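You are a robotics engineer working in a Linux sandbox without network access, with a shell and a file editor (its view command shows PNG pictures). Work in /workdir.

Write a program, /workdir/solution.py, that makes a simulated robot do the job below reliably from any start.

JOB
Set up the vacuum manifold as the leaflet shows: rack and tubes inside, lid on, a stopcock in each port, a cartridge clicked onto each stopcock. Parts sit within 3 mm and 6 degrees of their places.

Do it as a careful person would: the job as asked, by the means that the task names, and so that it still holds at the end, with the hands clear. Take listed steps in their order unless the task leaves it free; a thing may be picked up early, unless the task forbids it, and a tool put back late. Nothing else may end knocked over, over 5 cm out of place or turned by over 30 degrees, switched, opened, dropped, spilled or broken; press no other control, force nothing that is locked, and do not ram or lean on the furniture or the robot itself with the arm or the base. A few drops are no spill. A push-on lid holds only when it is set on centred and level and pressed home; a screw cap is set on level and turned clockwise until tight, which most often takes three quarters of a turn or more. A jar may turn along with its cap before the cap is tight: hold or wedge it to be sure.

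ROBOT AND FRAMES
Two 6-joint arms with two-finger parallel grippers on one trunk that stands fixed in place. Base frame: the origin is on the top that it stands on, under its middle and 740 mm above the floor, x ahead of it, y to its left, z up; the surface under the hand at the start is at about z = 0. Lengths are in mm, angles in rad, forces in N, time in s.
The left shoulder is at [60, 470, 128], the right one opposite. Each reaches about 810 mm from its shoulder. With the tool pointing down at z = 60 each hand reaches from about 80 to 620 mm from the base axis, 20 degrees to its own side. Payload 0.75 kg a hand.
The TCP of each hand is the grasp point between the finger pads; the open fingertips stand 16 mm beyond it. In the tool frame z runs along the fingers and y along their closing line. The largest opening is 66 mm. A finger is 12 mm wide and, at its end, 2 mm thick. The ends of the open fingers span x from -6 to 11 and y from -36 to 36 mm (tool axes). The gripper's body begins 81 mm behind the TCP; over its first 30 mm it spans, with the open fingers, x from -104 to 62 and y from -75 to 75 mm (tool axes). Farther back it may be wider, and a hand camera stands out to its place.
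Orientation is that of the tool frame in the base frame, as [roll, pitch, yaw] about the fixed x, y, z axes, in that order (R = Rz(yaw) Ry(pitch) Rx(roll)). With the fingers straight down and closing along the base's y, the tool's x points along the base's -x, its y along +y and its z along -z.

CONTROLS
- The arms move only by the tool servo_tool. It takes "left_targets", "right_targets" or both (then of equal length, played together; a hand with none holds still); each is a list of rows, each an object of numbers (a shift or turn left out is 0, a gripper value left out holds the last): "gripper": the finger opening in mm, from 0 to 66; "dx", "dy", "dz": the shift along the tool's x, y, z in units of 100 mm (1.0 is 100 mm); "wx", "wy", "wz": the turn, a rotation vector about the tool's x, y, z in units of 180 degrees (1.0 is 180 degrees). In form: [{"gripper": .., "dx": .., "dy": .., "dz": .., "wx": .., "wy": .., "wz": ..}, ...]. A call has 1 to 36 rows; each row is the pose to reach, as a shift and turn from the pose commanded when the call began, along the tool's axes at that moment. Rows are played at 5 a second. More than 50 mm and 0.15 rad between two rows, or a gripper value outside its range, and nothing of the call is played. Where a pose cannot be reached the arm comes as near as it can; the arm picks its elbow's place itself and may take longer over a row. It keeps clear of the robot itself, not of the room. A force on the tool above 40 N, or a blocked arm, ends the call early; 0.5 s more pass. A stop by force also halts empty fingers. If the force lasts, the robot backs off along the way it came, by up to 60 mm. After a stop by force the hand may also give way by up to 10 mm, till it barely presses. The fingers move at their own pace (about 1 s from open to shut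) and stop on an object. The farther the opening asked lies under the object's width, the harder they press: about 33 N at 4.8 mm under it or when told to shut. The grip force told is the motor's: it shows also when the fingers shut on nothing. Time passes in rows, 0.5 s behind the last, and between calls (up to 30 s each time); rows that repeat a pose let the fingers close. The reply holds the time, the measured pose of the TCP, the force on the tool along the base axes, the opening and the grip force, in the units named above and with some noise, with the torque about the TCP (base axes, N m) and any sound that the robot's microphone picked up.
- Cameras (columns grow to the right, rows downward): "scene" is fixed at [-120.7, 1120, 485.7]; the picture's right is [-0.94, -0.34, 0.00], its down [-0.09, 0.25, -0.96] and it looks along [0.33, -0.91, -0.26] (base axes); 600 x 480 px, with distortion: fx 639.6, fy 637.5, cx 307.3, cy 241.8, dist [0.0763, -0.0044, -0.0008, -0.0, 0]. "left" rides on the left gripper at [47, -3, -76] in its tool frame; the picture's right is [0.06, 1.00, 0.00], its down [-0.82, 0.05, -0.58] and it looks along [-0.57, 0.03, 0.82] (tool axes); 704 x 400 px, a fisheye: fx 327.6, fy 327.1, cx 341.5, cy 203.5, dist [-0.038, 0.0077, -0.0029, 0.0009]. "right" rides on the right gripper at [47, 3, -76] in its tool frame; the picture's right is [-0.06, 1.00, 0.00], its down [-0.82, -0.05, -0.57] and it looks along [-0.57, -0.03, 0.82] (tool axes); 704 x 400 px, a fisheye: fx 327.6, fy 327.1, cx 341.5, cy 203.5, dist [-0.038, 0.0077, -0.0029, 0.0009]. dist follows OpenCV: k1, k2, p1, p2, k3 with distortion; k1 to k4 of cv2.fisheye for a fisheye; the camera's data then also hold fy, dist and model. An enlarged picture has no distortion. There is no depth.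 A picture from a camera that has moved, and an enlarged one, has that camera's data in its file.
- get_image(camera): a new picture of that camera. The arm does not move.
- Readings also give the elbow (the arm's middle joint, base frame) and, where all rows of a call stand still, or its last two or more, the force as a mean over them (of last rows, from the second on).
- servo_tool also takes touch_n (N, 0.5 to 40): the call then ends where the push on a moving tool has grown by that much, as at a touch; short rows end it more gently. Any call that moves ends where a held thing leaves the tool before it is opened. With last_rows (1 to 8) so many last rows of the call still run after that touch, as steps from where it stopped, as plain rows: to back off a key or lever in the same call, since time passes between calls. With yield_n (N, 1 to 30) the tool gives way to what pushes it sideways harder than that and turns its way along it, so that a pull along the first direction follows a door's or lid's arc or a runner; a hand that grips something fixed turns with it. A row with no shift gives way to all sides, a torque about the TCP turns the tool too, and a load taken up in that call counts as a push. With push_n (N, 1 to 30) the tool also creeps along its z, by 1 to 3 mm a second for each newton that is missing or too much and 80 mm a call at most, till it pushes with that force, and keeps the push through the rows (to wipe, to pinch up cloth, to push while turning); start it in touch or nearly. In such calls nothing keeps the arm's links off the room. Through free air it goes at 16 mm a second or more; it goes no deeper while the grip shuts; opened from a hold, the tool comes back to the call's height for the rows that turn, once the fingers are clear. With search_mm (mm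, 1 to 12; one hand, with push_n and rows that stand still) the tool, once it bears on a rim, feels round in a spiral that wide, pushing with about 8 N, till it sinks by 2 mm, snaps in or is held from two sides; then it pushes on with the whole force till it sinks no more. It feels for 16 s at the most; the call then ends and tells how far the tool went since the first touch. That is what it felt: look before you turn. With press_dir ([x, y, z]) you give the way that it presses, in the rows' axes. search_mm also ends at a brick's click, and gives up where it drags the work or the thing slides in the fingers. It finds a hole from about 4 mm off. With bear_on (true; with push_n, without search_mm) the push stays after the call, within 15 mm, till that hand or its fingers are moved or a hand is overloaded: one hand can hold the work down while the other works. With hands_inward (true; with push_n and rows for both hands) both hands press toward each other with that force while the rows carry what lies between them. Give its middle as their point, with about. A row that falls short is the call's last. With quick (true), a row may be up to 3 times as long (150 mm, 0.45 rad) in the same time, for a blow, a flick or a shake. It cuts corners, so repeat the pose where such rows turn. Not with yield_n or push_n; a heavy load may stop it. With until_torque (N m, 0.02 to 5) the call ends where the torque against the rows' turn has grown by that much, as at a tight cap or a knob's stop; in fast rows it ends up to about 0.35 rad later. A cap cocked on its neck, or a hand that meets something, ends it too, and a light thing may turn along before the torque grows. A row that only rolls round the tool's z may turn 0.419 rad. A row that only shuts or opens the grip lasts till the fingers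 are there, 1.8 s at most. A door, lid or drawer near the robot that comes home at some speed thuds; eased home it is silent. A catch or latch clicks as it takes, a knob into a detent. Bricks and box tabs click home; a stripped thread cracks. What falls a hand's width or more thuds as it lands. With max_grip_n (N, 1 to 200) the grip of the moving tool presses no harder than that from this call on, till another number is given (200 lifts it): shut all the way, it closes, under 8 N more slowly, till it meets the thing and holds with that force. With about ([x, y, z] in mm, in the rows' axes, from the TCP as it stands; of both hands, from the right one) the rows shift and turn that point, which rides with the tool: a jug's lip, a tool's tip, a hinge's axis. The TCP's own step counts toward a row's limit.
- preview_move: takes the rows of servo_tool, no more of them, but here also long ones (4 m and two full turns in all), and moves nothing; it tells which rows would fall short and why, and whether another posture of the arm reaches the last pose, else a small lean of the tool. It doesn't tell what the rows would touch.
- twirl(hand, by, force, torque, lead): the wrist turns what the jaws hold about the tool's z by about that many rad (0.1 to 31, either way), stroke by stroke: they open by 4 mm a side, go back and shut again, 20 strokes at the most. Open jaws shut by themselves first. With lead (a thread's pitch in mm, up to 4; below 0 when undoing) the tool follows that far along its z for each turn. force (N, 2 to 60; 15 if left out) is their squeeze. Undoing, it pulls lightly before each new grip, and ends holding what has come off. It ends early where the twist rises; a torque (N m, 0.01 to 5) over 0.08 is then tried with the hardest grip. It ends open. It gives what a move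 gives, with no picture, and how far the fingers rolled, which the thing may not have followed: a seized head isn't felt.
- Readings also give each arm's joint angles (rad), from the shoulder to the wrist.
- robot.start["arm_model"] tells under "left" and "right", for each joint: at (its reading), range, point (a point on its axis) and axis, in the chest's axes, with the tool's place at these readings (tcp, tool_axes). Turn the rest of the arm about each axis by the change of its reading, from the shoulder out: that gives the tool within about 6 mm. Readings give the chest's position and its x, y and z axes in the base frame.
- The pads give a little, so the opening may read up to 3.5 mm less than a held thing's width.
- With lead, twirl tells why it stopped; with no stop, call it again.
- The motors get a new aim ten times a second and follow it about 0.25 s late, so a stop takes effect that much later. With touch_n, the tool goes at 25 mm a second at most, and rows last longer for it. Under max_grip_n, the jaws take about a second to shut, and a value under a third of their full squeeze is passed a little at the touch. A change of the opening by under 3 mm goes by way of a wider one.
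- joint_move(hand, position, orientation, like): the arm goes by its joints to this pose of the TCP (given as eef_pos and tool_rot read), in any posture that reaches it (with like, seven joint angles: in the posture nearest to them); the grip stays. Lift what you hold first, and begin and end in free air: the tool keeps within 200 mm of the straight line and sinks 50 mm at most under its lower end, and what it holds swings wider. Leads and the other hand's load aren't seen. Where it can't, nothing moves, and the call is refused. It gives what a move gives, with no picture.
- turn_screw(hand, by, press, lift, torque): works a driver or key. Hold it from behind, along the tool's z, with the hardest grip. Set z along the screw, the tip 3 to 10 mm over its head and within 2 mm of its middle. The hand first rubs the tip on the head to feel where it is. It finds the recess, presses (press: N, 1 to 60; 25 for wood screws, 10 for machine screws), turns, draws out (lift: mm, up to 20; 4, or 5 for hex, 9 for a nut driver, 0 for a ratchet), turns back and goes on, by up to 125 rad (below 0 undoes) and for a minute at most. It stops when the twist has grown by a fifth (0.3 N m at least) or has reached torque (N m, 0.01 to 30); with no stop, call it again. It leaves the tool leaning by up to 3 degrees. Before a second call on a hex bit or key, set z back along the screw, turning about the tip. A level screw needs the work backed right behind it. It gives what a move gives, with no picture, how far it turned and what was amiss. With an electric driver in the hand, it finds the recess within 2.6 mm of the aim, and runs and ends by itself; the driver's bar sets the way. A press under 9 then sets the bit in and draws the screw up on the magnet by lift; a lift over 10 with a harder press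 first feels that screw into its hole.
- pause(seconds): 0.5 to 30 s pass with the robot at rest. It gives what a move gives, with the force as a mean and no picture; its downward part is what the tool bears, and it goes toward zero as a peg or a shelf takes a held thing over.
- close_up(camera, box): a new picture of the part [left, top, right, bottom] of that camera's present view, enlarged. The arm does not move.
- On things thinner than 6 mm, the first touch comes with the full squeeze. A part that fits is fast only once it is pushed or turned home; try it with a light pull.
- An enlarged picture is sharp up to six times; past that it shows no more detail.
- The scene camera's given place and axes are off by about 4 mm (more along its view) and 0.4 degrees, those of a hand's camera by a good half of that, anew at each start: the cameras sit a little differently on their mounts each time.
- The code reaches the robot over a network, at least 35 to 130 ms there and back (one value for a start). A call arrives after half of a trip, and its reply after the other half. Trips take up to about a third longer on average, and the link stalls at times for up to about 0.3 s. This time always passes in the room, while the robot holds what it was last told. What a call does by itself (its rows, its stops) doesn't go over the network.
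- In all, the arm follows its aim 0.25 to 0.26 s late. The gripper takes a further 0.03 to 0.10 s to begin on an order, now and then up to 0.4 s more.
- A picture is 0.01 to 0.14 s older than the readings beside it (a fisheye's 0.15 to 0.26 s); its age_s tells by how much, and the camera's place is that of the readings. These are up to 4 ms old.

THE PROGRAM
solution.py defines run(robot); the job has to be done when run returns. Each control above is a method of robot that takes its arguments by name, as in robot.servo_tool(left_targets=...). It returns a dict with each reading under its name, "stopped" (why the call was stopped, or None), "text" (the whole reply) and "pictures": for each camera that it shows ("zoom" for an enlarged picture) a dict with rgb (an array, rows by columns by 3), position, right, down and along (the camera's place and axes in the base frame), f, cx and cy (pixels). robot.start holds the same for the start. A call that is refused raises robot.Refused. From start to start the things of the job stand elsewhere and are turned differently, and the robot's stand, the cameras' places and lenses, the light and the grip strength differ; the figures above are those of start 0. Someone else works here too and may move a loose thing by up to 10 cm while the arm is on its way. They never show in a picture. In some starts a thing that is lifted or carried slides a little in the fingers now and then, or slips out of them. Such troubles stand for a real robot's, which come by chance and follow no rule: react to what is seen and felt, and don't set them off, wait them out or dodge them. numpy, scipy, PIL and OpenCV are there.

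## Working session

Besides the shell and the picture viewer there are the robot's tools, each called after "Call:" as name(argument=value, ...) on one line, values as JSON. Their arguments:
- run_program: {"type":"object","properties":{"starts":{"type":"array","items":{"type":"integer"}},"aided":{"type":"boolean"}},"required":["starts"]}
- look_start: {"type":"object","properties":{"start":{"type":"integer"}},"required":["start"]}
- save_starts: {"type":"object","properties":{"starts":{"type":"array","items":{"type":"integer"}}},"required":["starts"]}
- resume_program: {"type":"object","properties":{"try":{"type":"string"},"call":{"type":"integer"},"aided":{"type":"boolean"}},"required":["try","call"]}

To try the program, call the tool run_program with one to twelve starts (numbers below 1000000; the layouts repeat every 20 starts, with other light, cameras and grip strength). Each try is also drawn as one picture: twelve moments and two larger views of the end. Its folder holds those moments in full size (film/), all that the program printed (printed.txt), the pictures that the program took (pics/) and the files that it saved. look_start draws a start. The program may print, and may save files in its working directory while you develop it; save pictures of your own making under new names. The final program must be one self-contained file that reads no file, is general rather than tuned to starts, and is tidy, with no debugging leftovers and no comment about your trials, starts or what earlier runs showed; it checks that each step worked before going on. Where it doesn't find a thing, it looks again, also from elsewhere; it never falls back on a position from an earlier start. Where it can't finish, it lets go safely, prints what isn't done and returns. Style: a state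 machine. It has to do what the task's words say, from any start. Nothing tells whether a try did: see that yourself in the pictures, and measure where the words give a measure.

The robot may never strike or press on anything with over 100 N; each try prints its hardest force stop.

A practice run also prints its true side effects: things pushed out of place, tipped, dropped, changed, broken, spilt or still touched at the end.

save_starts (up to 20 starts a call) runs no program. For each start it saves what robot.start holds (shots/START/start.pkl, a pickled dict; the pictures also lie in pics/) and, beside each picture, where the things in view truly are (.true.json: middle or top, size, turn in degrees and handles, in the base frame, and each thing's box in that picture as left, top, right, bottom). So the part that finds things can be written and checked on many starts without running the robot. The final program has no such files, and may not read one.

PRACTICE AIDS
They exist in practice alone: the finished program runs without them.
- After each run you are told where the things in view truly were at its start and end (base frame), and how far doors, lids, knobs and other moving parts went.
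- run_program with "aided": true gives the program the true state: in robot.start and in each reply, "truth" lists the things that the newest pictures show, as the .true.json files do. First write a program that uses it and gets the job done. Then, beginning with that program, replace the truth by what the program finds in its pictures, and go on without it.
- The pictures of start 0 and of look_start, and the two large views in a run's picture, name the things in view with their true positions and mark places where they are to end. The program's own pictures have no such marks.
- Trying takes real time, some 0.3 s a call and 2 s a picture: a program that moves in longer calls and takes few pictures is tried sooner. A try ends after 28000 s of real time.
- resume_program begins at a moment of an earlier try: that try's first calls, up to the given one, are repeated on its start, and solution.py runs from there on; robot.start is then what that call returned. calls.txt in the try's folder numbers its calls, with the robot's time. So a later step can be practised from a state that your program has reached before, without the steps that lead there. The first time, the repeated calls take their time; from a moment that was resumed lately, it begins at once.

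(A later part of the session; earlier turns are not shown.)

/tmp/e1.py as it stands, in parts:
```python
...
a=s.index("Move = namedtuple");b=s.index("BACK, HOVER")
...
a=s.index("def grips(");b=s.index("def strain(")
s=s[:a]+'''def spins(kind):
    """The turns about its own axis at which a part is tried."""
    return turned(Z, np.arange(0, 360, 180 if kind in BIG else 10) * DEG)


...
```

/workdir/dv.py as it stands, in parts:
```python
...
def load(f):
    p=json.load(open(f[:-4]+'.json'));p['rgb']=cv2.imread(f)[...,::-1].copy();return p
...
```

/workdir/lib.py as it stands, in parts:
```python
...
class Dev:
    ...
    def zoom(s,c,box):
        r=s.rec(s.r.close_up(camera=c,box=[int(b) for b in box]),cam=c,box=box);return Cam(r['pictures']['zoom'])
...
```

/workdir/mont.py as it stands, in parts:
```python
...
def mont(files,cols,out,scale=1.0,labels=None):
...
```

Call:
run_program(starts=[300,301,302,303,304,305,306,307,308,309,310,311])

```text
start 300: the program ran to its end; ended at 1345 s after 652 calls; force stops 0; side effects: none; picture: runs/056_start300/film.png
truly, at the start (base frame, mm): vacuum tank middle [281.0, 13.0, 61.0], turned -87.0 degrees; collection rack middle [174.0, 279.0, 52.0], turned -93.0 degrees; collection tube middle [293.0, 335.0, 49.0], turned -93.0 degrees; collection tube middle [289.0, 273.0, 49.0], turned -93.0 degrees; collection tube middle [286.0, 211.0, 49.0], turned -93.0 degrees; collection tube middle [377.0, 330.0, 49.0], turned -93.0 degrees; collection tube middle [374.0, 268.0, 49.0], turned -93.0 degrees; collection tube middle [371.0, 206.0, 49.0], turned -93.0 degrees; manifold lid middle [195.0, -280.0, 24.0], turned -90.0 degrees; stopcock middle [430.0, 72.0, 19.0], turned -172.0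 degrees; stopcock middle [405.0, -465.0, 19.0], turned -166.0 degrees; stopcock middle [454.0, -10.0, 19.0], turned 162.0 degrees; stopcock middle [568.0, -374.0, 19.0], turned -7.0 degrees; stopcock middle [191.0, -94.0, 19.0], turned 79.0 degrees; stopcock middle [445.0, -149.0, 19.0], turned -94.0 degrees; extraction cartridge middle [49.0, -107.0, 9.0], turned -32.0 degrees
truly, at the end (base frame, mm): vacuum tank middle [281.0, 13.0, 61.0], turned -87.0 degrees; collection rack middle [291.0, 14.0, 63.0], turned -87.0 degrees; collection tube middle [288.0, 95.0, 64.0], turned -178.0 degrees; collection tube middle [293.0, -38.0, 64.0], turned -177.0 degrees; collection tube middle [289.0, 66.0, 64.0], turned -158.0 degrees; collection tube middle [290.0, 37.0, 64.0], turned -178.0 degrees; collection tube middle [295.0, -68.0, 64.0], turned 171.0 degrees; manifold lid middle [292.0, 15.0, 134.0], turned 93.0 degrees; stopcock middle [284.0, 96.0, 151.0], turned -87.0 degrees; stopcock middle [290.0, -38.0, 151.0], turned -84.0 degrees; stopcock middle [285.0, 66.0, 151.0], turned -90.0 degrees; stopcock middle [292.0, -67.0, 151.0], turned -89.0 degrees; stopcock middle [289.0, -8.0, 151.0], turned -90.0 degrees; stopcock middle [287.0, 36.0, 151.0], turned -87.0 degrees; extraction cartridge middle [288.0, 96.0, 198.0], turned 101.0 degrees; extraction cartridge middle [296.0, -67.0, 198.0], turned -59.0 degrees
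the cartridge did not go in
the cartridge did not go in
the cartridge did not go in

start 301: the program ran to its end; ended at 1364 s after 633 calls; force stops 0; side effects: none; picture: runs/056_start301/film.png
truly, at the start (base frame, mm): vacuum tank middle [334.0, -5.0, 61.0], turned -87.0 degrees; collection rack middle [155.0, 2.0, 48.0], turned -78.0 degrees; collection tube middle [363.0, 332.0, 49.0], turned -89.0 degrees; collection tube middle [364.0, 270.0, 49.0], turned -89.0 degrees; collection tube middle [365.0, 208.0, 49.0], turned -89.0 degrees; collection tube middle [448.0, 333.0, 49.0], turned -89.0 degrees; collection tube middle [449.0, 271.0, 49.0], turned -89.0 degrees; collection tube middle [450.0, 209.0, 49.0], turned -89.0 degrees; manifold lid middle [245.0, -280.0, 24.0], turned -90.0 degrees; stopcock middle [451.0, 46.0, 19.0], turned -142.0 degrees; stopcock middle [76.0, -149.0, 19.0], turned 59.0 degrees; stopcock middle [447.0, -127.0, 19.0], turned 83.0 degrees; stopcock middle [241.0, -36.0, 19.0], turned 27.0 degrees; stopcock middle [321.0, -284.0, 23.0], turned 68.0 degrees; stopcock middle [485.0, -334.0, 23.0], turned -63.0 degrees; extraction cartridge middle [446.0, 109.0, 9.0], turned -85.0 degrees
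truly, at the end (base frame, mm): vacuum tank middle [334.0, -6.0, 61.0], turned -87.0 degrees; collection rack middle [343.0, -5.0, 63.0], turned -87.0 degrees; collection tube middle [345.0, -27.0, 64.0], turned -177.0 degrees; collection tube middle [341.0, 18.0, 64.0], turned -177.0 degrees; collection tube middle [348.0, -87.0, 64.0], turned -7.0 degrees; collection tube middle [338.0, 78.0, 64.0], turned -7.0 degrees; collection tube middle [347.0, -57.0, 64.0], turned 13.0 degrees; manifold lid middle [344.0, -6.0, 134.0], turned 93.0 degrees; stopcock middle [337.0, 46.0, 151.0], turned -87.0 degrees; stopcock middle [341.0, -28.0, 151.0], turned -89.0 degrees; stopcock middle [339.0, 16.0, 151.0], turned -87.0 degrees; stopcock middle [336.0, 76.0, 151.0], turned -87.0 degrees; stopcock middle [344.0, -87.0, 151.0], turned -87.0 degrees; stopcock middle [342.0, -58.0, 151.0], turned -89.0 degrees; extraction cartridge middle [342.0, 16.0, 198.0], turned -48.0 degrees; extraction cartridge middle [348.0, -87.0, 198.0], turned -16.0 degrees
the rack did not go in
the lid did not go in
miss: the cartridge did not show where it was

start 302: the program ran to its end; ended at 1365 s after 654 calls; force stops 0; side effects: none; picture: runs/056_start302/film.png
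truly, at the start (base frame, mm): vacuum tank middle [190.0, -66.0, 61.0], turned -174.0 degrees; collection rack middle [250.0, 270.0, 52.0], turned -90.0 degrees; collection tube middle [365.0, 332.0, 49.0], turned -90.0 degrees; collection tube middle [365.0, 270.0, 49.0], turned -90.0 degrees; collection tube middle [365.0, 208.0, 49.0], turned -90.0 degrees; collection tube middle [450.0, 332.0, 49.0], turned -90.0 degrees; collection tube middle [450.0, 270.0, 49.0], turned -90.0 degrees; collection tube middle [450.0, 208.0, 49.0], turned -90.0 degrees; manifold lid middle [245.0, -280.0, 24.0], turned -90.0 degrees; stopcock middle [482.0, -42.0, 19.0], turned 29.0 degrees; stopcock middle [420.0, -31.0, 19.0], turned 145.0 degrees; stopcock middle [137.0, -303.0, 5.0], turned -85.0 degrees; stopcock middle [131.0, -284.0, 19.0], turned 72.0 degrees; stopcock middle [332.0, -249.0, 23.0], turned -17.0 degrees; stopcock middle [447.0, -467.0, 19.0], turned 55.0 degrees; extraction cartridge middle [416.0, 39.0, 9.0], turned -5.0 degrees
truly, at the end (base frame, mm): vacuum tank middle [190.0, -66.0, 61.0], turned -174.0 degrees; collection rack middle [192.0, -77.0, 63.0], turned 6.0 degrees; collection tube middle [170.0, -79.0, 64.0], turned -103.0 degrees; collection tube middle [140.0, -83.0, 64.0], turned -144.0 degrees; collection tube middle [111.0, -85.0, 64.0], turned 96.0 degrees; collection tube middle [274.0, -68.0, 64.0], turned 76.0 degrees; collection tube middle [215.0, -75.0, 64.0], turned -94.0 degrees; collection tube middle [244.0, -72.0, 64.0], turned -124.0 degrees; manifold lid middle [192.0, -77.0, 134.0], turned 6.0 degrees; stopcock middle [213.0, -70.0, 151.0], turned -174.0 degrees; stopcock middle [140.0, -78.0, 151.0], turned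 -175.0 degrees; stopcock middle [110.0, -81.0, 151.0], turned -178.0 degrees; stopcock middle [243.0, -68.0, 151.0], turned -174.0 degrees; stopcock middle [169.0, -75.0, 151.0], turned -174.0 degrees; stopcock middle [273.0, -65.0, 151.0], turned -175.0 degrees; extraction cartridge middle [213.0, -74.0, 198.0], turned 138.0 degrees
the stopcock did not go in
the stopcock did not go in

start 303: the program ran to its end; ended at 1543 s after 745 calls; force stops 0; side effects: none; picture: runs/056_start303/film.png
truly, at the start (base frame, mm): vacuum tank middle [335.0, -5.0, 61.0], turned -90.0 degrees; collection rack middle [234.0, 278.0, 52.0], turned -97.0 degrees; collection tube middle [356.0, 325.0, 49.0], turned -97.0 degrees; collection tube middle [348.0, 263.0, 49.0], turned -97.0 degrees; collection tube middle [340.0, 202.0, 49.0], turned -97.0 degrees; collection tube middle [440.0, 314.0, 49.0], turned -97.0 degrees; collection tube middle [432.0, 252.0, 49.0], turned -97.0 degrees; collection tube middle [424.0, 191.0, 49.0], turned -97.0 degrees; manifold lid middle [245.0, -280.0, 24.0], turned -90.0 degrees; stopcock middle [214.0, 46.0, 19.0], turned -118.0 degrees; stopcock middle [485.0, -241.0, 9.0], turned -92.0 degrees; stopcock middle [251.0, -3.0, 19.0], turned 38.0 degrees; stopcock middle [521.0, -526.0, 19.0], turned 160.0 degrees; stopcock middle [432.0, -129.0, 19.0], turned -168.0 degrees; stopcock middle [349.0, -148.0, 19.0], turned -32.0 degrees; extraction cartridge middle [604.0, -295.0, 9.0], turned -133.0 degrees
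truly, at the end (base frame, mm): vacuum tank middle [335.0, -5.0, 61.0], turned -90.0 degrees; collection rack middle [345.0, -7.0, 63.0], turned 90.0 degrees; collection tube middle [346.0, 15.0, 64.0], turned -180.0 degrees; collection tube middle [345.0, 46.0, 64.0], turned 180.0 degrees; collection tube middle [345.0, 75.0, 64.0], turned -180.0 degrees; collection tube middle [346.0, -88.0, 64.0], turned -20.0 degrees; collection tube middle [345.0, -58.0, 64.0], turned 10.0 degrees; manifold lid middle [344.0, -5.0, 134.0], turned 90.0 degrees; stopcock middle [340.0, 47.0, 151.0], turned -90.0 degrees; stopcock middle [341.0, 17.0, 151.0], turned -93.0 degrees; stopcock middle [341.0, 77.0, 151.0], turned -90.0 degrees; stopcock middle [340.0, -57.0, 151.0], turned -90.0 degrees; stopcock middle [340.0, -87.0, 151.0], turned -91.0 degrees; stopcock middle [340.0, -27.0, 151.0], turned -89.0 degrees; extraction cartridge middle [344.0, -87.0, 198.0], turned -133.0 degrees; extraction cartridge middle [344.0, 47.0, 198.0], turned -44.0 degrees
miss: the stopcock did not show where it was

start 304: the program ran to its end; ended at 1627 s after 784 calls; force stops 0; side effects: none; picture: runs/056_start304/film.png
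truly, at the start (base frame, mm): vacuum tank middle [333.0, 7.0, 61.0], turned -173.0 degrees; collection rack middle [181.0, 258.0, 52.0], turned -96.0 degrees; collection tube middle [302.0, 307.0, 49.0], turned -96.0 degrees; collection tube middle [295.0, 245.0, 49.0], turned -96.0 degrees; collection tube middle [288.0, 184.0, 49.0], turned -96.0 degrees; collection tube middle [386.0, 297.0, 49.0], turned -96.0 degrees; collection tube middle [380.0, 236.0, 49.0], turned -96.0 degrees; collection tube middle [373.0, 174.0, 49.0], turned -96.0 degrees; manifold lid middle [245.0, -280.0, 24.0], turned -90.0 degrees; stopcock middle [120.0, -135.0, 19.0], turned -70.0 degrees; stopcock middle [531.0, -397.0, 12.0], turned 85.0 degrees; stopcock middle [412.0, -96.0, 19.0], turned -167.0 degrees; stopcock middle [487.0, -26.0, 19.0], turned -56.0 degrees; stopcock middle [406.0, -301.0, 23.0], turned -155.0 degrees; stopcock middle [322.0, -156.0, 19.0], turned -49.0 degrees; extraction cartridge middle [405.0, -242.0, 12.0], turned -23.0 degrees
truly, at the end (base frame, mm): vacuum tank middle [333.0, 7.0, 61.0], turned -173.0 degrees; collection rack middle [334.0, -4.0, 63.0], turned 6.0 degrees; collection tube middle [253.0, -14.0, 64.0], turned -83.0 degrees; collection tube middle [385.0, 1.0, 64.0], turned -94.0 degrees; collection tube middle [282.0, -9.0, 64.0], turned -83.0 degrees; collection tube middle [416.0, 5.0, 64.0], turned 86.0 degrees; collection tube middle [356.0, -2.0, 64.0], turned -83.0 degrees; collection tube middle [312.0, -7.0, 64.0], turned -83.0 degrees; manifold lid middle [333.0, -3.0, 134.0], turned 6.0 degrees; stopcock middle [384.0, 6.0, 151.0], turned -172.0 degrees; stopcock middle [414.0, 10.0, 151.0], turned -173.0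 degrees; stopcock middle [354.0, 3.0, 151.0], turned -174.0 degrees; stopcock middle [311.0, -2.0, 151.0], turned -175.0 degrees; stopcock middle [251.0, -9.0, 151.0], turned -173.0 degrees; stopcock middle [281.0, -6.0, 151.0], turned -173.0 degrees; extraction cartridge middle [281.0, -10.0, 198.0], turned 69.0 degrees
close_in: the stopcock is not in front of the fingers
close_in: the stopcock is not in front of the fingers
miss: the stopcock did not show where it was
miss: the stopcock did not show where it was

start 305: the program ran to its end; ended at 1168 s after 556 calls; force stops 0; side effects: none; picture: runs/056_start305/film.png
truly, at the start (base frame, mm): vacuum tank middle [280.0, 9.0, 61.0], turned -89.0 degrees; collection rack middle [184.0, 273.0, 52.0], turned -93.0 degrees; collection tube middle [302.0, 329.0, 49.0], turned -93.0 degrees; collection tube middle [298.0, 267.0, 49.0], turned -93.0 degrees; collection tube middle [295.0, 205.0, 49.0], turned -93.0 degrees; collection tube middle [387.0, 324.0, 49.0], turned -93.0 degrees; collection tube middle [383.0, 262.0, 49.0], turned -93.0 degrees; collection tube middle [380.0, 200.0, 49.0], turned -93.0 degrees; manifold lid middle [195.0, -280.0, 24.0], turned -90.0 degrees; stopcock middle [120.0, -13.0, 19.0], turned 52.0 degrees; stopcock middle [423.0, -22.0, 19.0], turned -27.0 degrees; stopcock middle [434.0, -112.0, 19.0], turned -177.0 degrees; stopcock middle [73.0, -213.0, 19.0], turned -131.0 degrees; stopcock middle [174.0, -15.0, 19.0], turned -160.0 degrees; stopcock middle [120.0, -212.0, 19.0], turned -31.0 degrees; extraction cartridge middle [378.0, -270.0, 41.0], turned 28.0 degrees
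truly, at the end (base frame, mm): vacuum tank middle [280.0, 9.0, 61.0], turned -89.0 degrees; collection rack middle [289.0, 8.0, 63.0], turned -89.0 degrees; collection tube middle [287.0, 60.0, 64.0], turned -159.0 degrees; collection tube middle [289.0, -14.0, 64.0], turned -179.0 degrees; collection tube middle [288.0, 30.0, 64.0], turned -179.0 degrees; collection tube middle [288.0, 89.0, 64.0], turned -169.0 degrees; collection tube middle [290.0, -75.0, 64.0], turned -179.0 degrees; collection tube middle [290.0, -45.0, 64.0], turned -179.0 degrees; manifold lid middle [289.0, 8.0, 134.0], turned -89.0 degrees; stopcock middle [284.0, 90.0, 151.0], turned -90.0 degrees; stopcock middle [285.0, 30.0, 151.0], turned -87.0 degrees; stopcock middle [286.0, -74.0, 151.0], turned -90.0 degrees; stopcock middle [286.0, -44.0, 151.0], turned -88.0 degrees; stopcock middle [284.0, 60.0, 151.0], turned -90.0 degrees; stopcock middle [285.0, -14.0, 151.0], turned -89.0 degrees; extraction cartridge middle [290.0, -74.0, 198.0], turned 11.0 degrees
grasp: the fingers did not get round the cartridge

start 306: the program ran to its end; ended at 1505 s after 698 calls; force stops 0; side effects: none; picture: runs/056_start306/film.png
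truly, at the start (base frame, mm): vacuum tank middle [484.0, -46.0, 61.0], turned 101.0 degrees; collection rack middle [302.0, 215.0, 52.0], turned -89.0 degrees; collection tube middle [416.0, 278.0, 49.0], turned -89.0 degrees; collection tube middle [417.0, 216.0, 49.0], turned -89.0 degrees; collection tube middle [418.0, 154.0, 49.0], turned -89.0 degrees; collection tube middle [501.0, 279.0, 49.0], turned -89.0 degrees; collection tube middle [502.0, 217.0, 49.0], turned -89.0 degrees; collection tube middle [503.0, 155.0, 49.0], turned -89.0 degrees; manifold lid middle [328.0, -335.0, 24.0], turned 93.0 degrees; stopcock middle [361.0, -151.0, 19.0], turned -26.0 degrees; stopcock middle [226.0, -312.0, 19.0], turned 136.0 degrees; stopcock middle [467.0, -519.0, 19.0], turned 177.0 degrees; stopcock middle [195.0, -265.0, 19.0], turned -150.0 degrees; stopcock middle [502.0, -538.0, 19.0], turned 3.0 degrees; stopcock middle [563.0, -460.0, 19.0], turned -105.0 degrees; extraction cartridge middle [322.0, -122.0, 9.0], turned -176.0 degrees
truly, at the end (base frame, mm): vacuum tank middle [484.0, -46.0, 61.0], turned 101.0 degrees; collection rack middle [475.0, -48.0, 63.0], turned 101.0 degrees; collection tube middle [459.0, 33.0, 64.0], turned 161.0 degrees; collection tube middle [465.0, 2.0, 64.0], turned -9.0 degrees; collection tube middle [485.0, -100.0, 64.0], turned -28.0 degrees; collection tube middle [470.0, -27.0, 64.0], turned -29.0 degrees; collection tube middle [478.0, -70.0, 64.0], turned 172.0 degrees; collection tube middle [491.0, -129.0, 64.0], turned 172.0 degrees; manifold lid middle [474.0, -48.0, 134.0], turned 101.0 degrees; stopcock middle [468.0, 3.0, 151.0], turned 99.0 degrees; stopcock middle [473.0, -26.0, 151.0], turned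 102.0 degrees; stopcock middle [493.0, -128.0, 151.0], turned 100.0 degrees; stopcock middle [462.0, 33.0, 151.0], turned 99.0 degrees; stopcock middle [482.0, -69.0, 151.0], turned 100.0 degrees; stopcock middle [488.0, -99.0, 151.0], turned 100.0 degrees; extraction cartridge middle [459.0, 32.0, 198.0], turned -58.0 degrees

start 307: the program ran to its end; ended at 1517 s after 726 calls; force stops 0; side effects: none; picture: runs/056_start307/film.png
truly, at the start (base frame, mm): vacuum tank middle [226.0, 6.0, 61.0], turned -60.0 degrees; collection rack middle [252.0, 269.0, 52.0], turned -90.0 degrees; collection tube middle [366.0, 332.0, 49.0], turned -90.0 degrees; collection tube middle [367.0, 270.0, 49.0], turned -90.0 degrees; collection tube middle [368.0, 208.0, 49.0], turned -90.0 degrees; collection tube middle [451.0, 333.0, 49.0], turned -90.0 degrees; collection tube middle [452.0, 271.0, 49.0], turned -90.0 degrees; collection tube middle [453.0, 209.0, 49.0], turned -90.0 degrees; manifold lid middle [245.0, -280.0, 24.0], turned -90.0 degrees; stopcock middle [475.0, 100.0, 19.0], turned 99.0 degrees; stopcock middle [546.0, -429.0, 19.0], turned -5.0 degrees; stopcock middle [491.0, -128.0, 19.0], turned 94.0 degrees; stopcock middle [418.0, -149.0, 12.0], turned 76.0 degrees; stopcock middle [368.0, -68.0, 19.0], turned -55.0 degrees; stopcock middle [498.0, -240.0, 23.0], turned 28.0 degrees; extraction cartridge middle [461.0, -59.0, 9.0], turned 69.0 degrees
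truly, at the end (base frame, mm): vacuum tank middle [226.0, 6.0, 61.0], turned -60.0 degrees; collection rack middle [234.0, 11.0, 63.0], turned 120.0 degrees; collection tube middle [223.0, 31.0, 64.0], turned -150.0 degrees; collection tube middle [260.0, -33.0, 64.0], turned -150.0 degrees; collection tube middle [209.0, 58.0, 64.0], turned -150.0 degrees; collection tube middle [275.0, -60.0, 64.0], turned -150.0 degrees; collection tube middle [245.0, -7.0, 64.0], turned -139.0 degrees; collection tube middle [194.0, 83.0, 64.0], turned -150.0 degrees; manifold lid middle [235.0, 11.0, 134.0], turned -60.0 degrees; stopcock middle [242.0, -10.0, 151.0], turned -60.0 degrees; stopcock middle [190.0, 81.0, 151.0], turned -59.0 degrees; stopcock middle [257.0, -35.0, 151.0], turned -61.0 degrees; stopcock middle [272.0, -62.0, 151.0], turned -60.0 degrees; stopcock middle [220.0, 28.0, 151.0], turned -61.0 degrees; stopcock middle [205.0, 54.0, 151.0], turned -59.0 degrees; extraction cartridge middle [261.0, -34.0, 198.0], turned -20.0 degrees
grasp: the fingers missed the stopcock
miss: the stopcock did not show where it was
carry: the right arm stopped: stopped in row 9 (right hand): the held thing left the tool; the commanded pose is now the measured one
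grasp: the fingers did not get round the stopcock
miss: the cartridge did not show where it was
grasp: the fingers did not get round the cartridge
grasp: the fingers missed the cartridge
lift: the cartridge slipped out
miss: the cartridge did not show where it was
miss: the cartridge did not show where it was

start 308: the program ran to its end; ended at 1561 s after 728 calls; force stops 0; side effects: none; picture: runs/056_start308/film.png
truly, at the start (base frame, mm): vacuum tank middle [417.0, -35.0, 61.0], turned -18.0 degrees; collection rack middle [277.0, 233.0, 52.0], turned -96.0 degrees; collection tube middle [398.0, 284.0, 49.0], turned -96.0 degrees; collection tube middle [392.0, 222.0, 49.0], turned -96.0 degrees; collection tube middle [386.0, 160.0, 49.0], turned -96.0 degrees; collection tube middle [482.0, 275.0, 49.0], turned -96.0 degrees; collection tube middle [476.0, 214.0, 49.0], turned -96.0 degrees; collection tube middle [470.0, 152.0, 49.0], turned -96.0 degrees; manifold lid middle [295.0, -330.0, 24.0], turned -90.0 degrees; stopcock middle [456.0, -411.0, 9.0], turned 107.0 degrees; stopcock middle [166.0, -278.0, 19.0], turned -64.0 degrees; stopcock middle [315.0, -181.0, 19.0], turned 62.0 degrees; stopcock middle [247.0, 52.0, 19.0], turned 129.0 degrees; stopcock middle [376.0, -199.0, 19.0], turned 40.0 degrees; stopcock middle [474.0, -317.0, 23.0], turned -100.0 degrees; extraction cartridge middle [539.0, -324.0, 12.0], turned 180.0 degrees
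truly, at the end (base frame, mm): vacuum tank middle [417.0, -35.0, 61.0], turned -18.0 degrees; collection rack middle [420.0, -26.0, 63.0], turned 162.0 degrees; collection tube middle [342.0, -2.0, 64.0], turned 71.0 degrees; collection tube middle [370.0, -10.0, 64.0], turned -118.0 degrees; collection tube middle [398.0, -20.0, 64.0], turned -138.0 degrees; collection tube middle [498.0, -52.0, 64.0], turned -127.0 degrees; collection tube middle [469.0, -42.0, 64.0], turned -139.0 degrees; collection tube middle [441.0, -33.0, 64.0], turned 21.0 degrees; manifold lid middle [419.0, -26.0, 134.0], turned -18.0 degrees; stopcock middle [468.0, -46.0, 151.0], turned -16.0 degrees; stopcock middle [368.0, -14.0, 151.0], turned -16.0 degrees; stopcock middle [496.0, -55.0, 151.0], turned -18.0 degrees; stopcock middle [340.0, -5.0, 151.0], turned -19.0 degrees; stopcock middle [439.0, -37.0, 151.0], turned -20.0 degrees; stopcock middle [397.0, -24.0, 151.0], turned -19.0 degrees; extraction cartridge middle [497.0, -52.0, 198.0], turned 7.0 degrees
the stopcock did not go in
the stopcock did not go in

start 309: the program ran to its end; ended at 1320 s after 643 calls; force stops 0; side effects: none; picture: runs/056_start309/film.png
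truly, at the start (base frame, mm): vacuum tank middle [240.0, -11.0, 61.0], turned -67.0 degrees; collection rack middle [198.0, 261.0, 52.0], turned -89.0 degrees; collection tube middle [312.0, 324.0, 49.0], turned -89.0 degrees; collection tube middle [313.0, 262.0, 49.0], turned -89.0 degrees; collection tube middle [314.0, 200.0, 49.0], turned -89.0 degrees; collection tube middle [397.0, 325.0, 49.0], turned -89.0 degrees; collection tube middle [398.0, 263.0, 49.0], turned -89.0 degrees; collection tube middle [399.0, 201.0, 49.0], turned -89.0 degrees; manifold lid middle [195.0, -280.0, 24.0], turned -90.0 degrees; stopcock middle [546.0, -285.0, 19.0], turned -16.0 degrees; stopcock middle [466.0, -465.0, 19.0], turned -73.0 degrees; stopcock middle [358.0, 12.0, 19.0], turned -1.0 degrees; stopcock middle [432.0, -175.0, 9.0], turned -77.0 degrees; stopcock middle [274.0, -282.0, 23.0], turned 64.0 degrees; stopcock middle [367.0, -72.0, 19.0], turned -144.0 degrees; extraction cartridge middle [277.0, -237.0, 12.0], turned 145.0 degrees
truly, at the end (base frame, mm): vacuum tank middle [240.0, -11.0, 61.0], turned -67.0 degrees; collection rack middle [250.0, -8.0, 63.0], turned -67.0 degrees; collection tube middle [240.0, 12.0, 64.0], turned -157.0 degrees; collection tube middle [258.0, -29.0, 64.0], turned -157.0 degrees; collection tube middle [229.0, 40.0, 64.0], turned -157.0 degrees; collection tube middle [281.0, -85.0, 64.0], turned -168.0 degrees; collection tube middle [270.0, -57.0, 64.0], turned -157.0 degrees; collection tube middle [217.0, 67.0, 64.0], turned -157.0 degrees; manifold lid middle [249.0, -7.0, 134.0], turned -67.0 degrees; stopcock middle [265.0, -57.0, 151.0], turned -67.0 degrees; stopcock middle [225.0, 39.0, 151.0],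 turned -67.0 degrees; stopcock middle [213.0, 67.0, 151.0], turned -68.0 degrees; stopcock middle [236.0, 11.0, 151.0], turned -67.0 degrees; stopcock middle [254.0, -29.0, 151.0], turned -68.0 degrees; stopcock middle [277.0, -85.0, 151.0], turned -67.0 degrees; extraction cartridge middle [281.0, -83.0, 198.0], turned 5.0 degrees

start 310: the program ran to its end; ended at 1463 s after 683 calls; force stops 0; side effects: none; picture: runs/056_start310/film.png
truly, at the start (base frame, mm): vacuum tank middle [335.0, -5.0, 61.0], turned -90.0 degrees; collection rack middle [191.0, 291.0, 52.0], turned -99.0 degrees; collection tube middle [314.0, 333.0, 49.0], turned -99.0 degrees; collection tube middle [304.0, 272.0, 49.0], turned -99.0 degrees; collection tube middle [294.0, 211.0, 49.0], turned -99.0 degrees; collection tube middle [398.0, 320.0, 49.0], turned -99.0 degrees; collection tube middle [388.0, 258.0, 49.0], turned -99.0 degrees; collection tube middle [378.0, 197.0, 49.0], turned -99.0 degrees; manifold lid middle [245.0, -280.0, 24.0], turned -90.0 degrees; stopcock middle [490.0, -343.0, 23.0], turned -118.0 degrees; stopcock middle [248.0, 44.0, 19.0], turned 92.0 degrees; stopcock middle [97.0, -59.0, 19.0], turned -159.0 degrees; stopcock middle [319.0, -482.0, 19.0], turned 83.0 degrees; stopcock middle [563.0, -253.0, 19.0], turned 58.0 degrees; stopcock middle [476.0, -272.0, 23.0], turned 107.0 degrees; extraction cartridge middle [406.0, -141.0, 8.0], turned -90.0 degrees
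truly, at the end (base frame, mm): vacuum tank middle [335.0, -5.0, 61.0], turned -90.0 degrees; collection rack middle [346.0, -5.0, 63.0], turned 90.0 degrees; collection tube middle [346.0, 47.0, 64.0], turned 180.0 degrees; collection tube middle [347.0, 17.0, 64.0], turned 180.0 degrees; collection tube middle [346.0, 76.0, 64.0], turned 180.0 degrees; collection tube middle [345.0, -88.0, 64.0], turned 11.0 degrees; collection tube middle [345.0, -58.0, 64.0], turned 180.0 degrees; collection tube middle [347.0, -26.0, 64.0], turned 180.0 degrees; manifold lid middle [345.0, -4.0, 134.0], turned 90.0 degrees; stopcock middle [341.0, -87.0, 151.0], turned -90.0 degrees; stopcock middle [341.0, 78.0, 151.0], turned -92.0 degrees; stopcock middle [341.0, 48.0, 151.0], turned -90.0 degrees; stopcock middle [341.0, -56.0, 151.0], turned -92.0 degrees; stopcock middle [341.0, 17.0, 151.0], turned -92.0 degrees; stopcock middle [341.0, -26.0, 151.0], turned -90.0 degrees; extraction cartridge middle [345.0, 78.0, 198.0], turned -138.0 degrees
carry: the right arm stopped: stopped in row 17 (right hand): the held thing left the tool; the commanded pose is now the measured one

start 311: the program ran to its end; ended at 1238 s after 596 calls; force stops 0; side effects: none; picture: runs/056_start311/film.png
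truly, at the start (base frame, mm): vacuum tank middle [335.0, -5.0, 61.0], turned -90.0 degrees; collection rack middle [184.0, 254.0, 52.0], turned -108.0 degrees; collection tube middle [306.0, 318.0, 49.0], turned -93.0 degrees; collection tube middle [303.0, 256.0, 49.0], turned -93.0 degrees; collection tube middle [299.0, 194.0, 49.0], turned -93.0 degrees; collection tube middle [391.0, 313.0, 49.0], turned -93.0 degrees; collection tube middle [387.0, 251.0, 49.0], turned -93.0 degrees; collection tube middle [384.0, 189.0, 49.0], turned -93.0 degrees; manifold lid middle [245.0, -280.0, 24.0], turned -90.0 degrees; stopcock middle [414.0, -242.0, 23.0], turned 127.0 degrees; stopcock middle [176.0, 77.0, 19.0], turned -139.0 degrees; stopcock middle [333.0, -148.0, 19.0], turned -128.0 degrees; stopcock middle [477.0, -92.0, 19.0], turned 8.0 degrees; stopcock middle [407.0, -142.0, 19.0], turned -111.0 degrees; stopcock middle [499.0, -382.0, 23.0], turned -167.0 degrees; extraction cartridge middle [216.0, -73.0, 9.0], turned -119.0 degrees
truly, at the end (base frame, mm): vacuum tank middle [335.0, -5.0, 61.0], turned -90.0 degrees; collection rack middle [345.0, -5.0, 63.0], turned 90.0 degrees; collection tube middle [345.0, 17.0, 64.0], turned 180.0 degrees; collection tube middle [346.0, 77.0, 64.0], turned 180.0 degrees; collection tube middle [346.0, 46.0, 64.0], turned 180.0 degrees; collection tube middle [344.0, -88.0, 64.0], turned -1.0 degrees; collection tube middle [344.0, -58.0, 64.0], turned -171.0 degrees; collection tube middle [344.0, -28.0, 64.0], turned 179.0 degrees; manifold lid middle [344.0, -6.0, 134.0], turned 90.0 degrees; stopcock middle [340.0, -88.0, 151.0], turned -89.0 degrees; stopcock middle [340.0, 76.0, 151.0], turned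 -90.0 degrees; stopcock middle [340.0, -28.0, 151.0], turned -91.0 degrees; stopcock middle [340.0, 46.0, 151.0], turned -90.0 degrees; stopcock middle [340.0, 16.0, 151.0], turned -92.0 degrees; stopcock middle [340.0, -58.0, 151.0], turned -90.0 degrees; extraction cartridge middle [344.0, 16.0, 198.0], turned -98.0 degrees
```

```bash
cd /workdir && cp solution.py good_056.py && cat mont.py && ls runs/056_start300 runs/056_start300/film && python - <<'E'
import glob
from mont import mont
for name,rs in (('a',range(300,306)),('b',range(306,312))):
    files=[];labels=[]
    for s in rs:
        f=sorted(glob.glob(f'runs/056_start{s}/pics/*zoom.png'))[-2:];files+=f;labels+=[str(s)]*2
    mont(files,4,f'v/{name}.png',.6,labels)
E
```

```text
import cv2,numpy as np,sys
def mont(files,cols,out,scale=1.0,labels=None):
    ims=[cv2.imread(f) if isinstance(f,str) else f for f in files]
    h=max(i.shape[0] for i in ims);w=max(i.shape[1] for i in ims)
    rows=(len(ims)+cols-1)//cols
    M=np.zeros((rows*h,cols*w,3),np.uint8)
    for k,i in enumerate(ims):
        i=i.copy()
        cv2.putText(i,str(labels[k] if labels else k),(5,20),0,0.7,(0,255,255),2)
        M[k//cols*h:k//cols*h+i.shape[0],k%cols*w:k%cols*w+i.shape[1]]=i
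    if scale!=1: M=cv2.resize(M,None,fx=scale,fy=scale,interpolation=cv2.INTER_AREA if scale<1 else cv2.INTER_CUBIC)
    cv2.imwrite(out,M)
if __name__=='__main__':
    mont(sys.argv[4:],int(sys.argv[2]),sys.argv[1],float(sys.argv[3]),[f.split('/')[-1][:-4] for f in sys.argv[4:]])
runs/056_start300:
calls.txt
film
film.png
pics
printed.txt
solution.py

runs/056_start300/film:
00_0s.png
01_45s.png
02_86s.png
03_156s.png
04_231s.png
05_324s.png
06_452s.png
07_625s.png
08_816s.png
09_1009s.png
10_1181s.png
11_1345s.png
```

View /workdir/v/a.png

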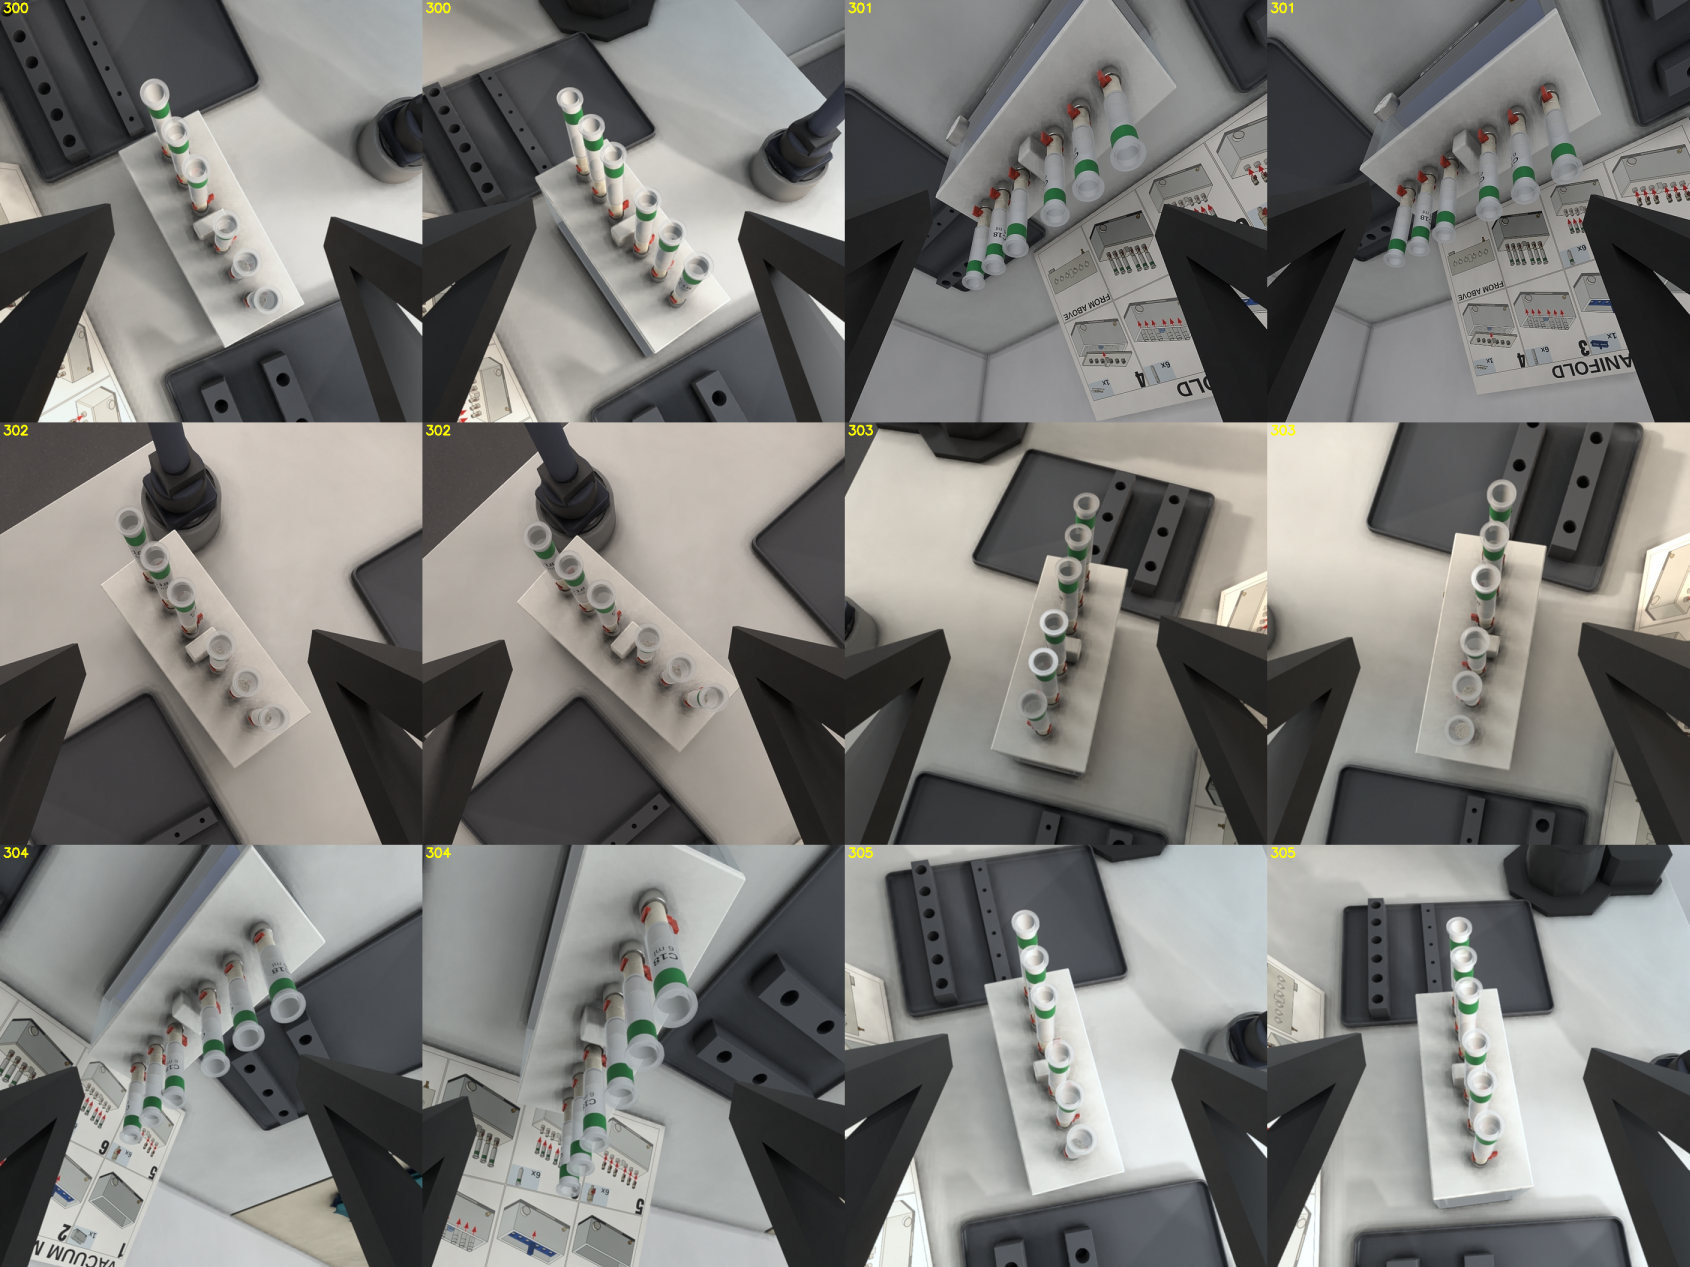

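View /workdir/v/b.png

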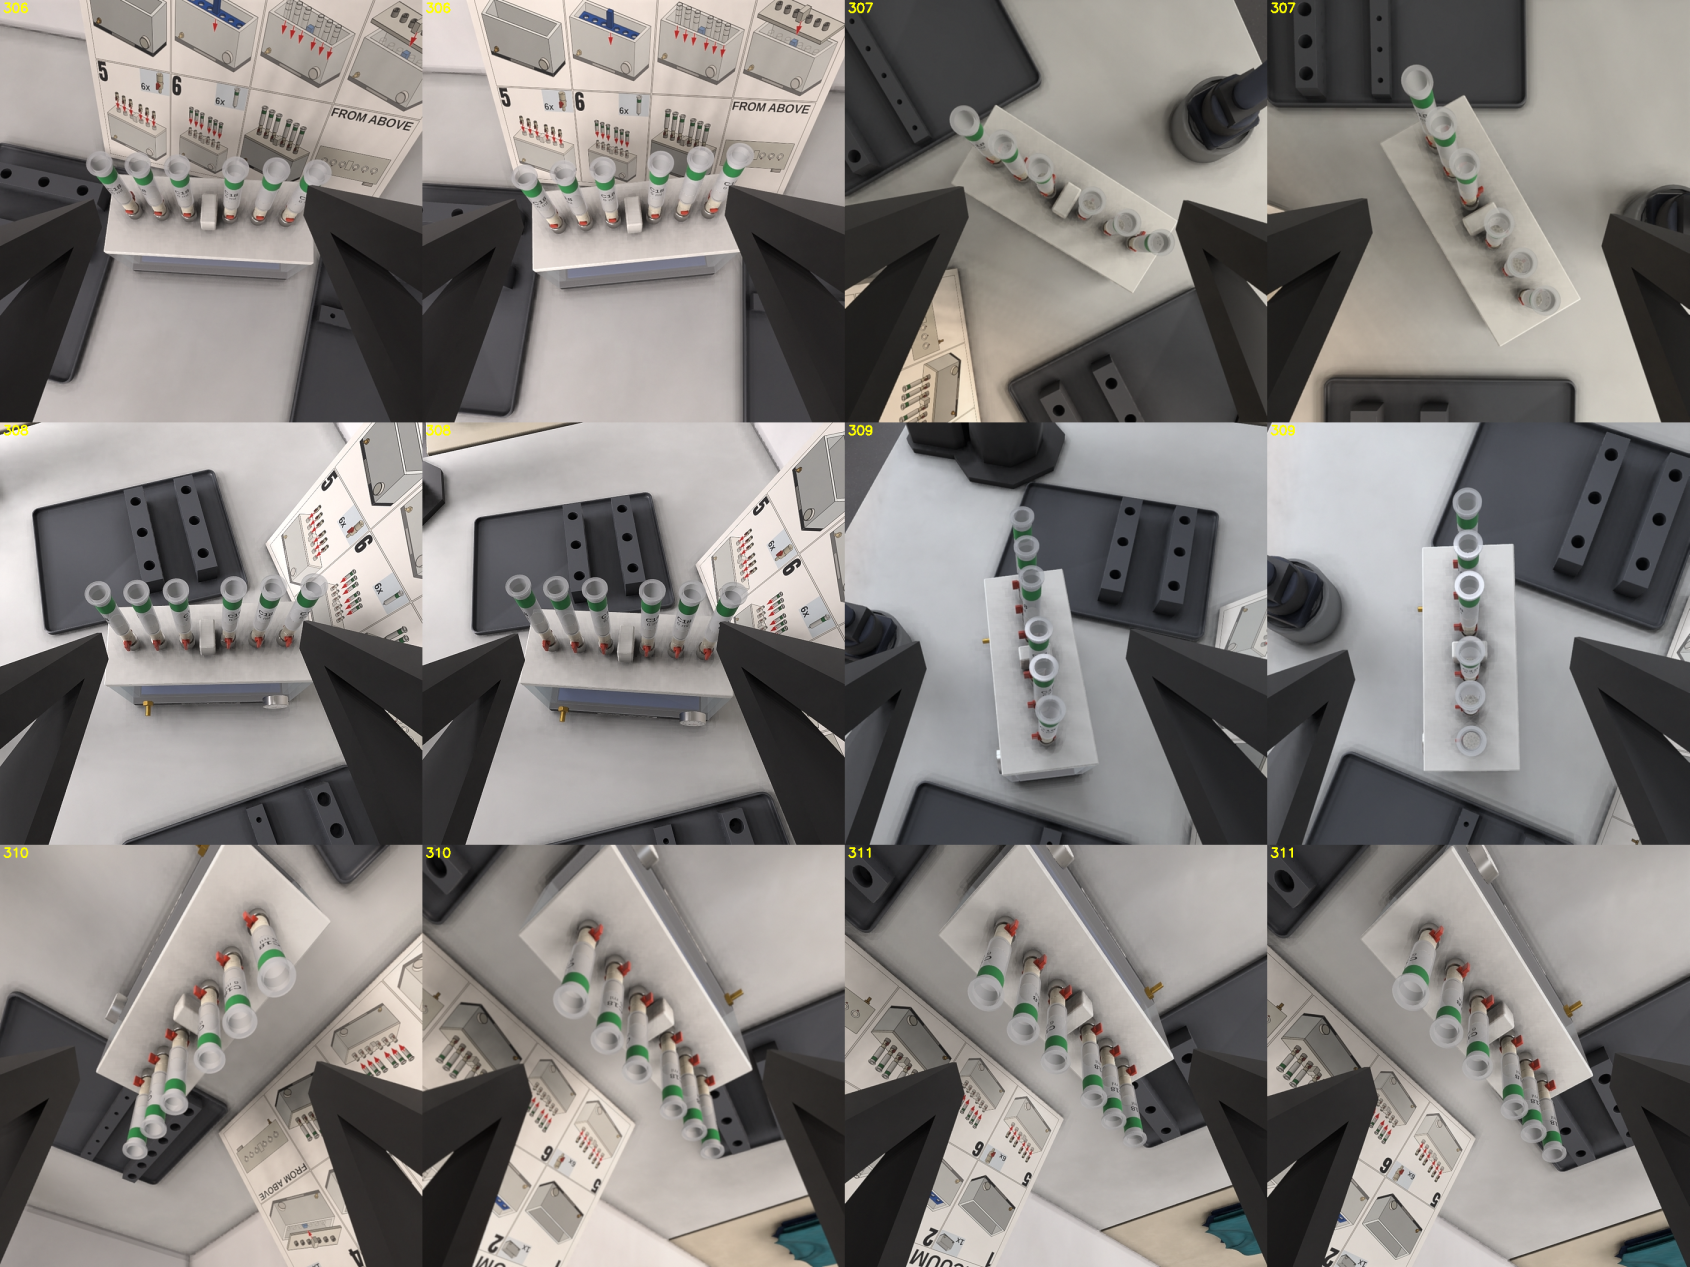

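```bash
cd /workdir && head -5 runs/056_start300/calls.txt | cut -c1-200; ls runs/056_start300/pics | head -5; cat > rackview.py <<'E'
"the last wide look at the open tank: the widest picture from high over it with much blue, before the blue is covered"
import glob,sys,json,cv2,numpy as np
from mont import mont
files=[];labels=[]
for r in sys.argv[1:]:
    fs=sorted(glob.glob(f'runs/{r}/pics/*zoom.png'));blue=[]
    for f in fs:
        i=cv2.imread(f).astype(int);blue.append(((i[...,0]-i[...,2]>55)&(i[...,0]-i[...,1]>25)).mean())
    calls=[l for l in open(f'runs/{r}/calls.txt')]
    z=[json.load(open(f[:-4]+'.json'))['position'][2] for f in fs]
    idx=[k for k in range(40,min(len(fs),130)) if blue[k]>.004 and z[k]>250 and z[k+1]>250 and blue[k+1]>.004]
    print(r,len(fs),idx)
    k=idx[-1];files+=fs[k:k+2];labels+=[f'{r[-3:]}:{k}',f'{r[-3:]}:{k+1}']
mont(files,4 if len(files)>6 else 3,'v/a.png',.7,labels)
E
python rackview.py 056_start300 056_start301 056_start303
```

```text
1 0.8 s joint_move
2 5.0 s servo_tool
3 5.8 s joint_move
4 8.5 s servo_tool
5 11.2 s servo_tool
000_left.json
000_left.png
000_right.json
000_right.png
000_scene.json
056_start300 200 [86, 87, 95]
056_start301 200 [78]
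056_start303 232 [71, 80]
```

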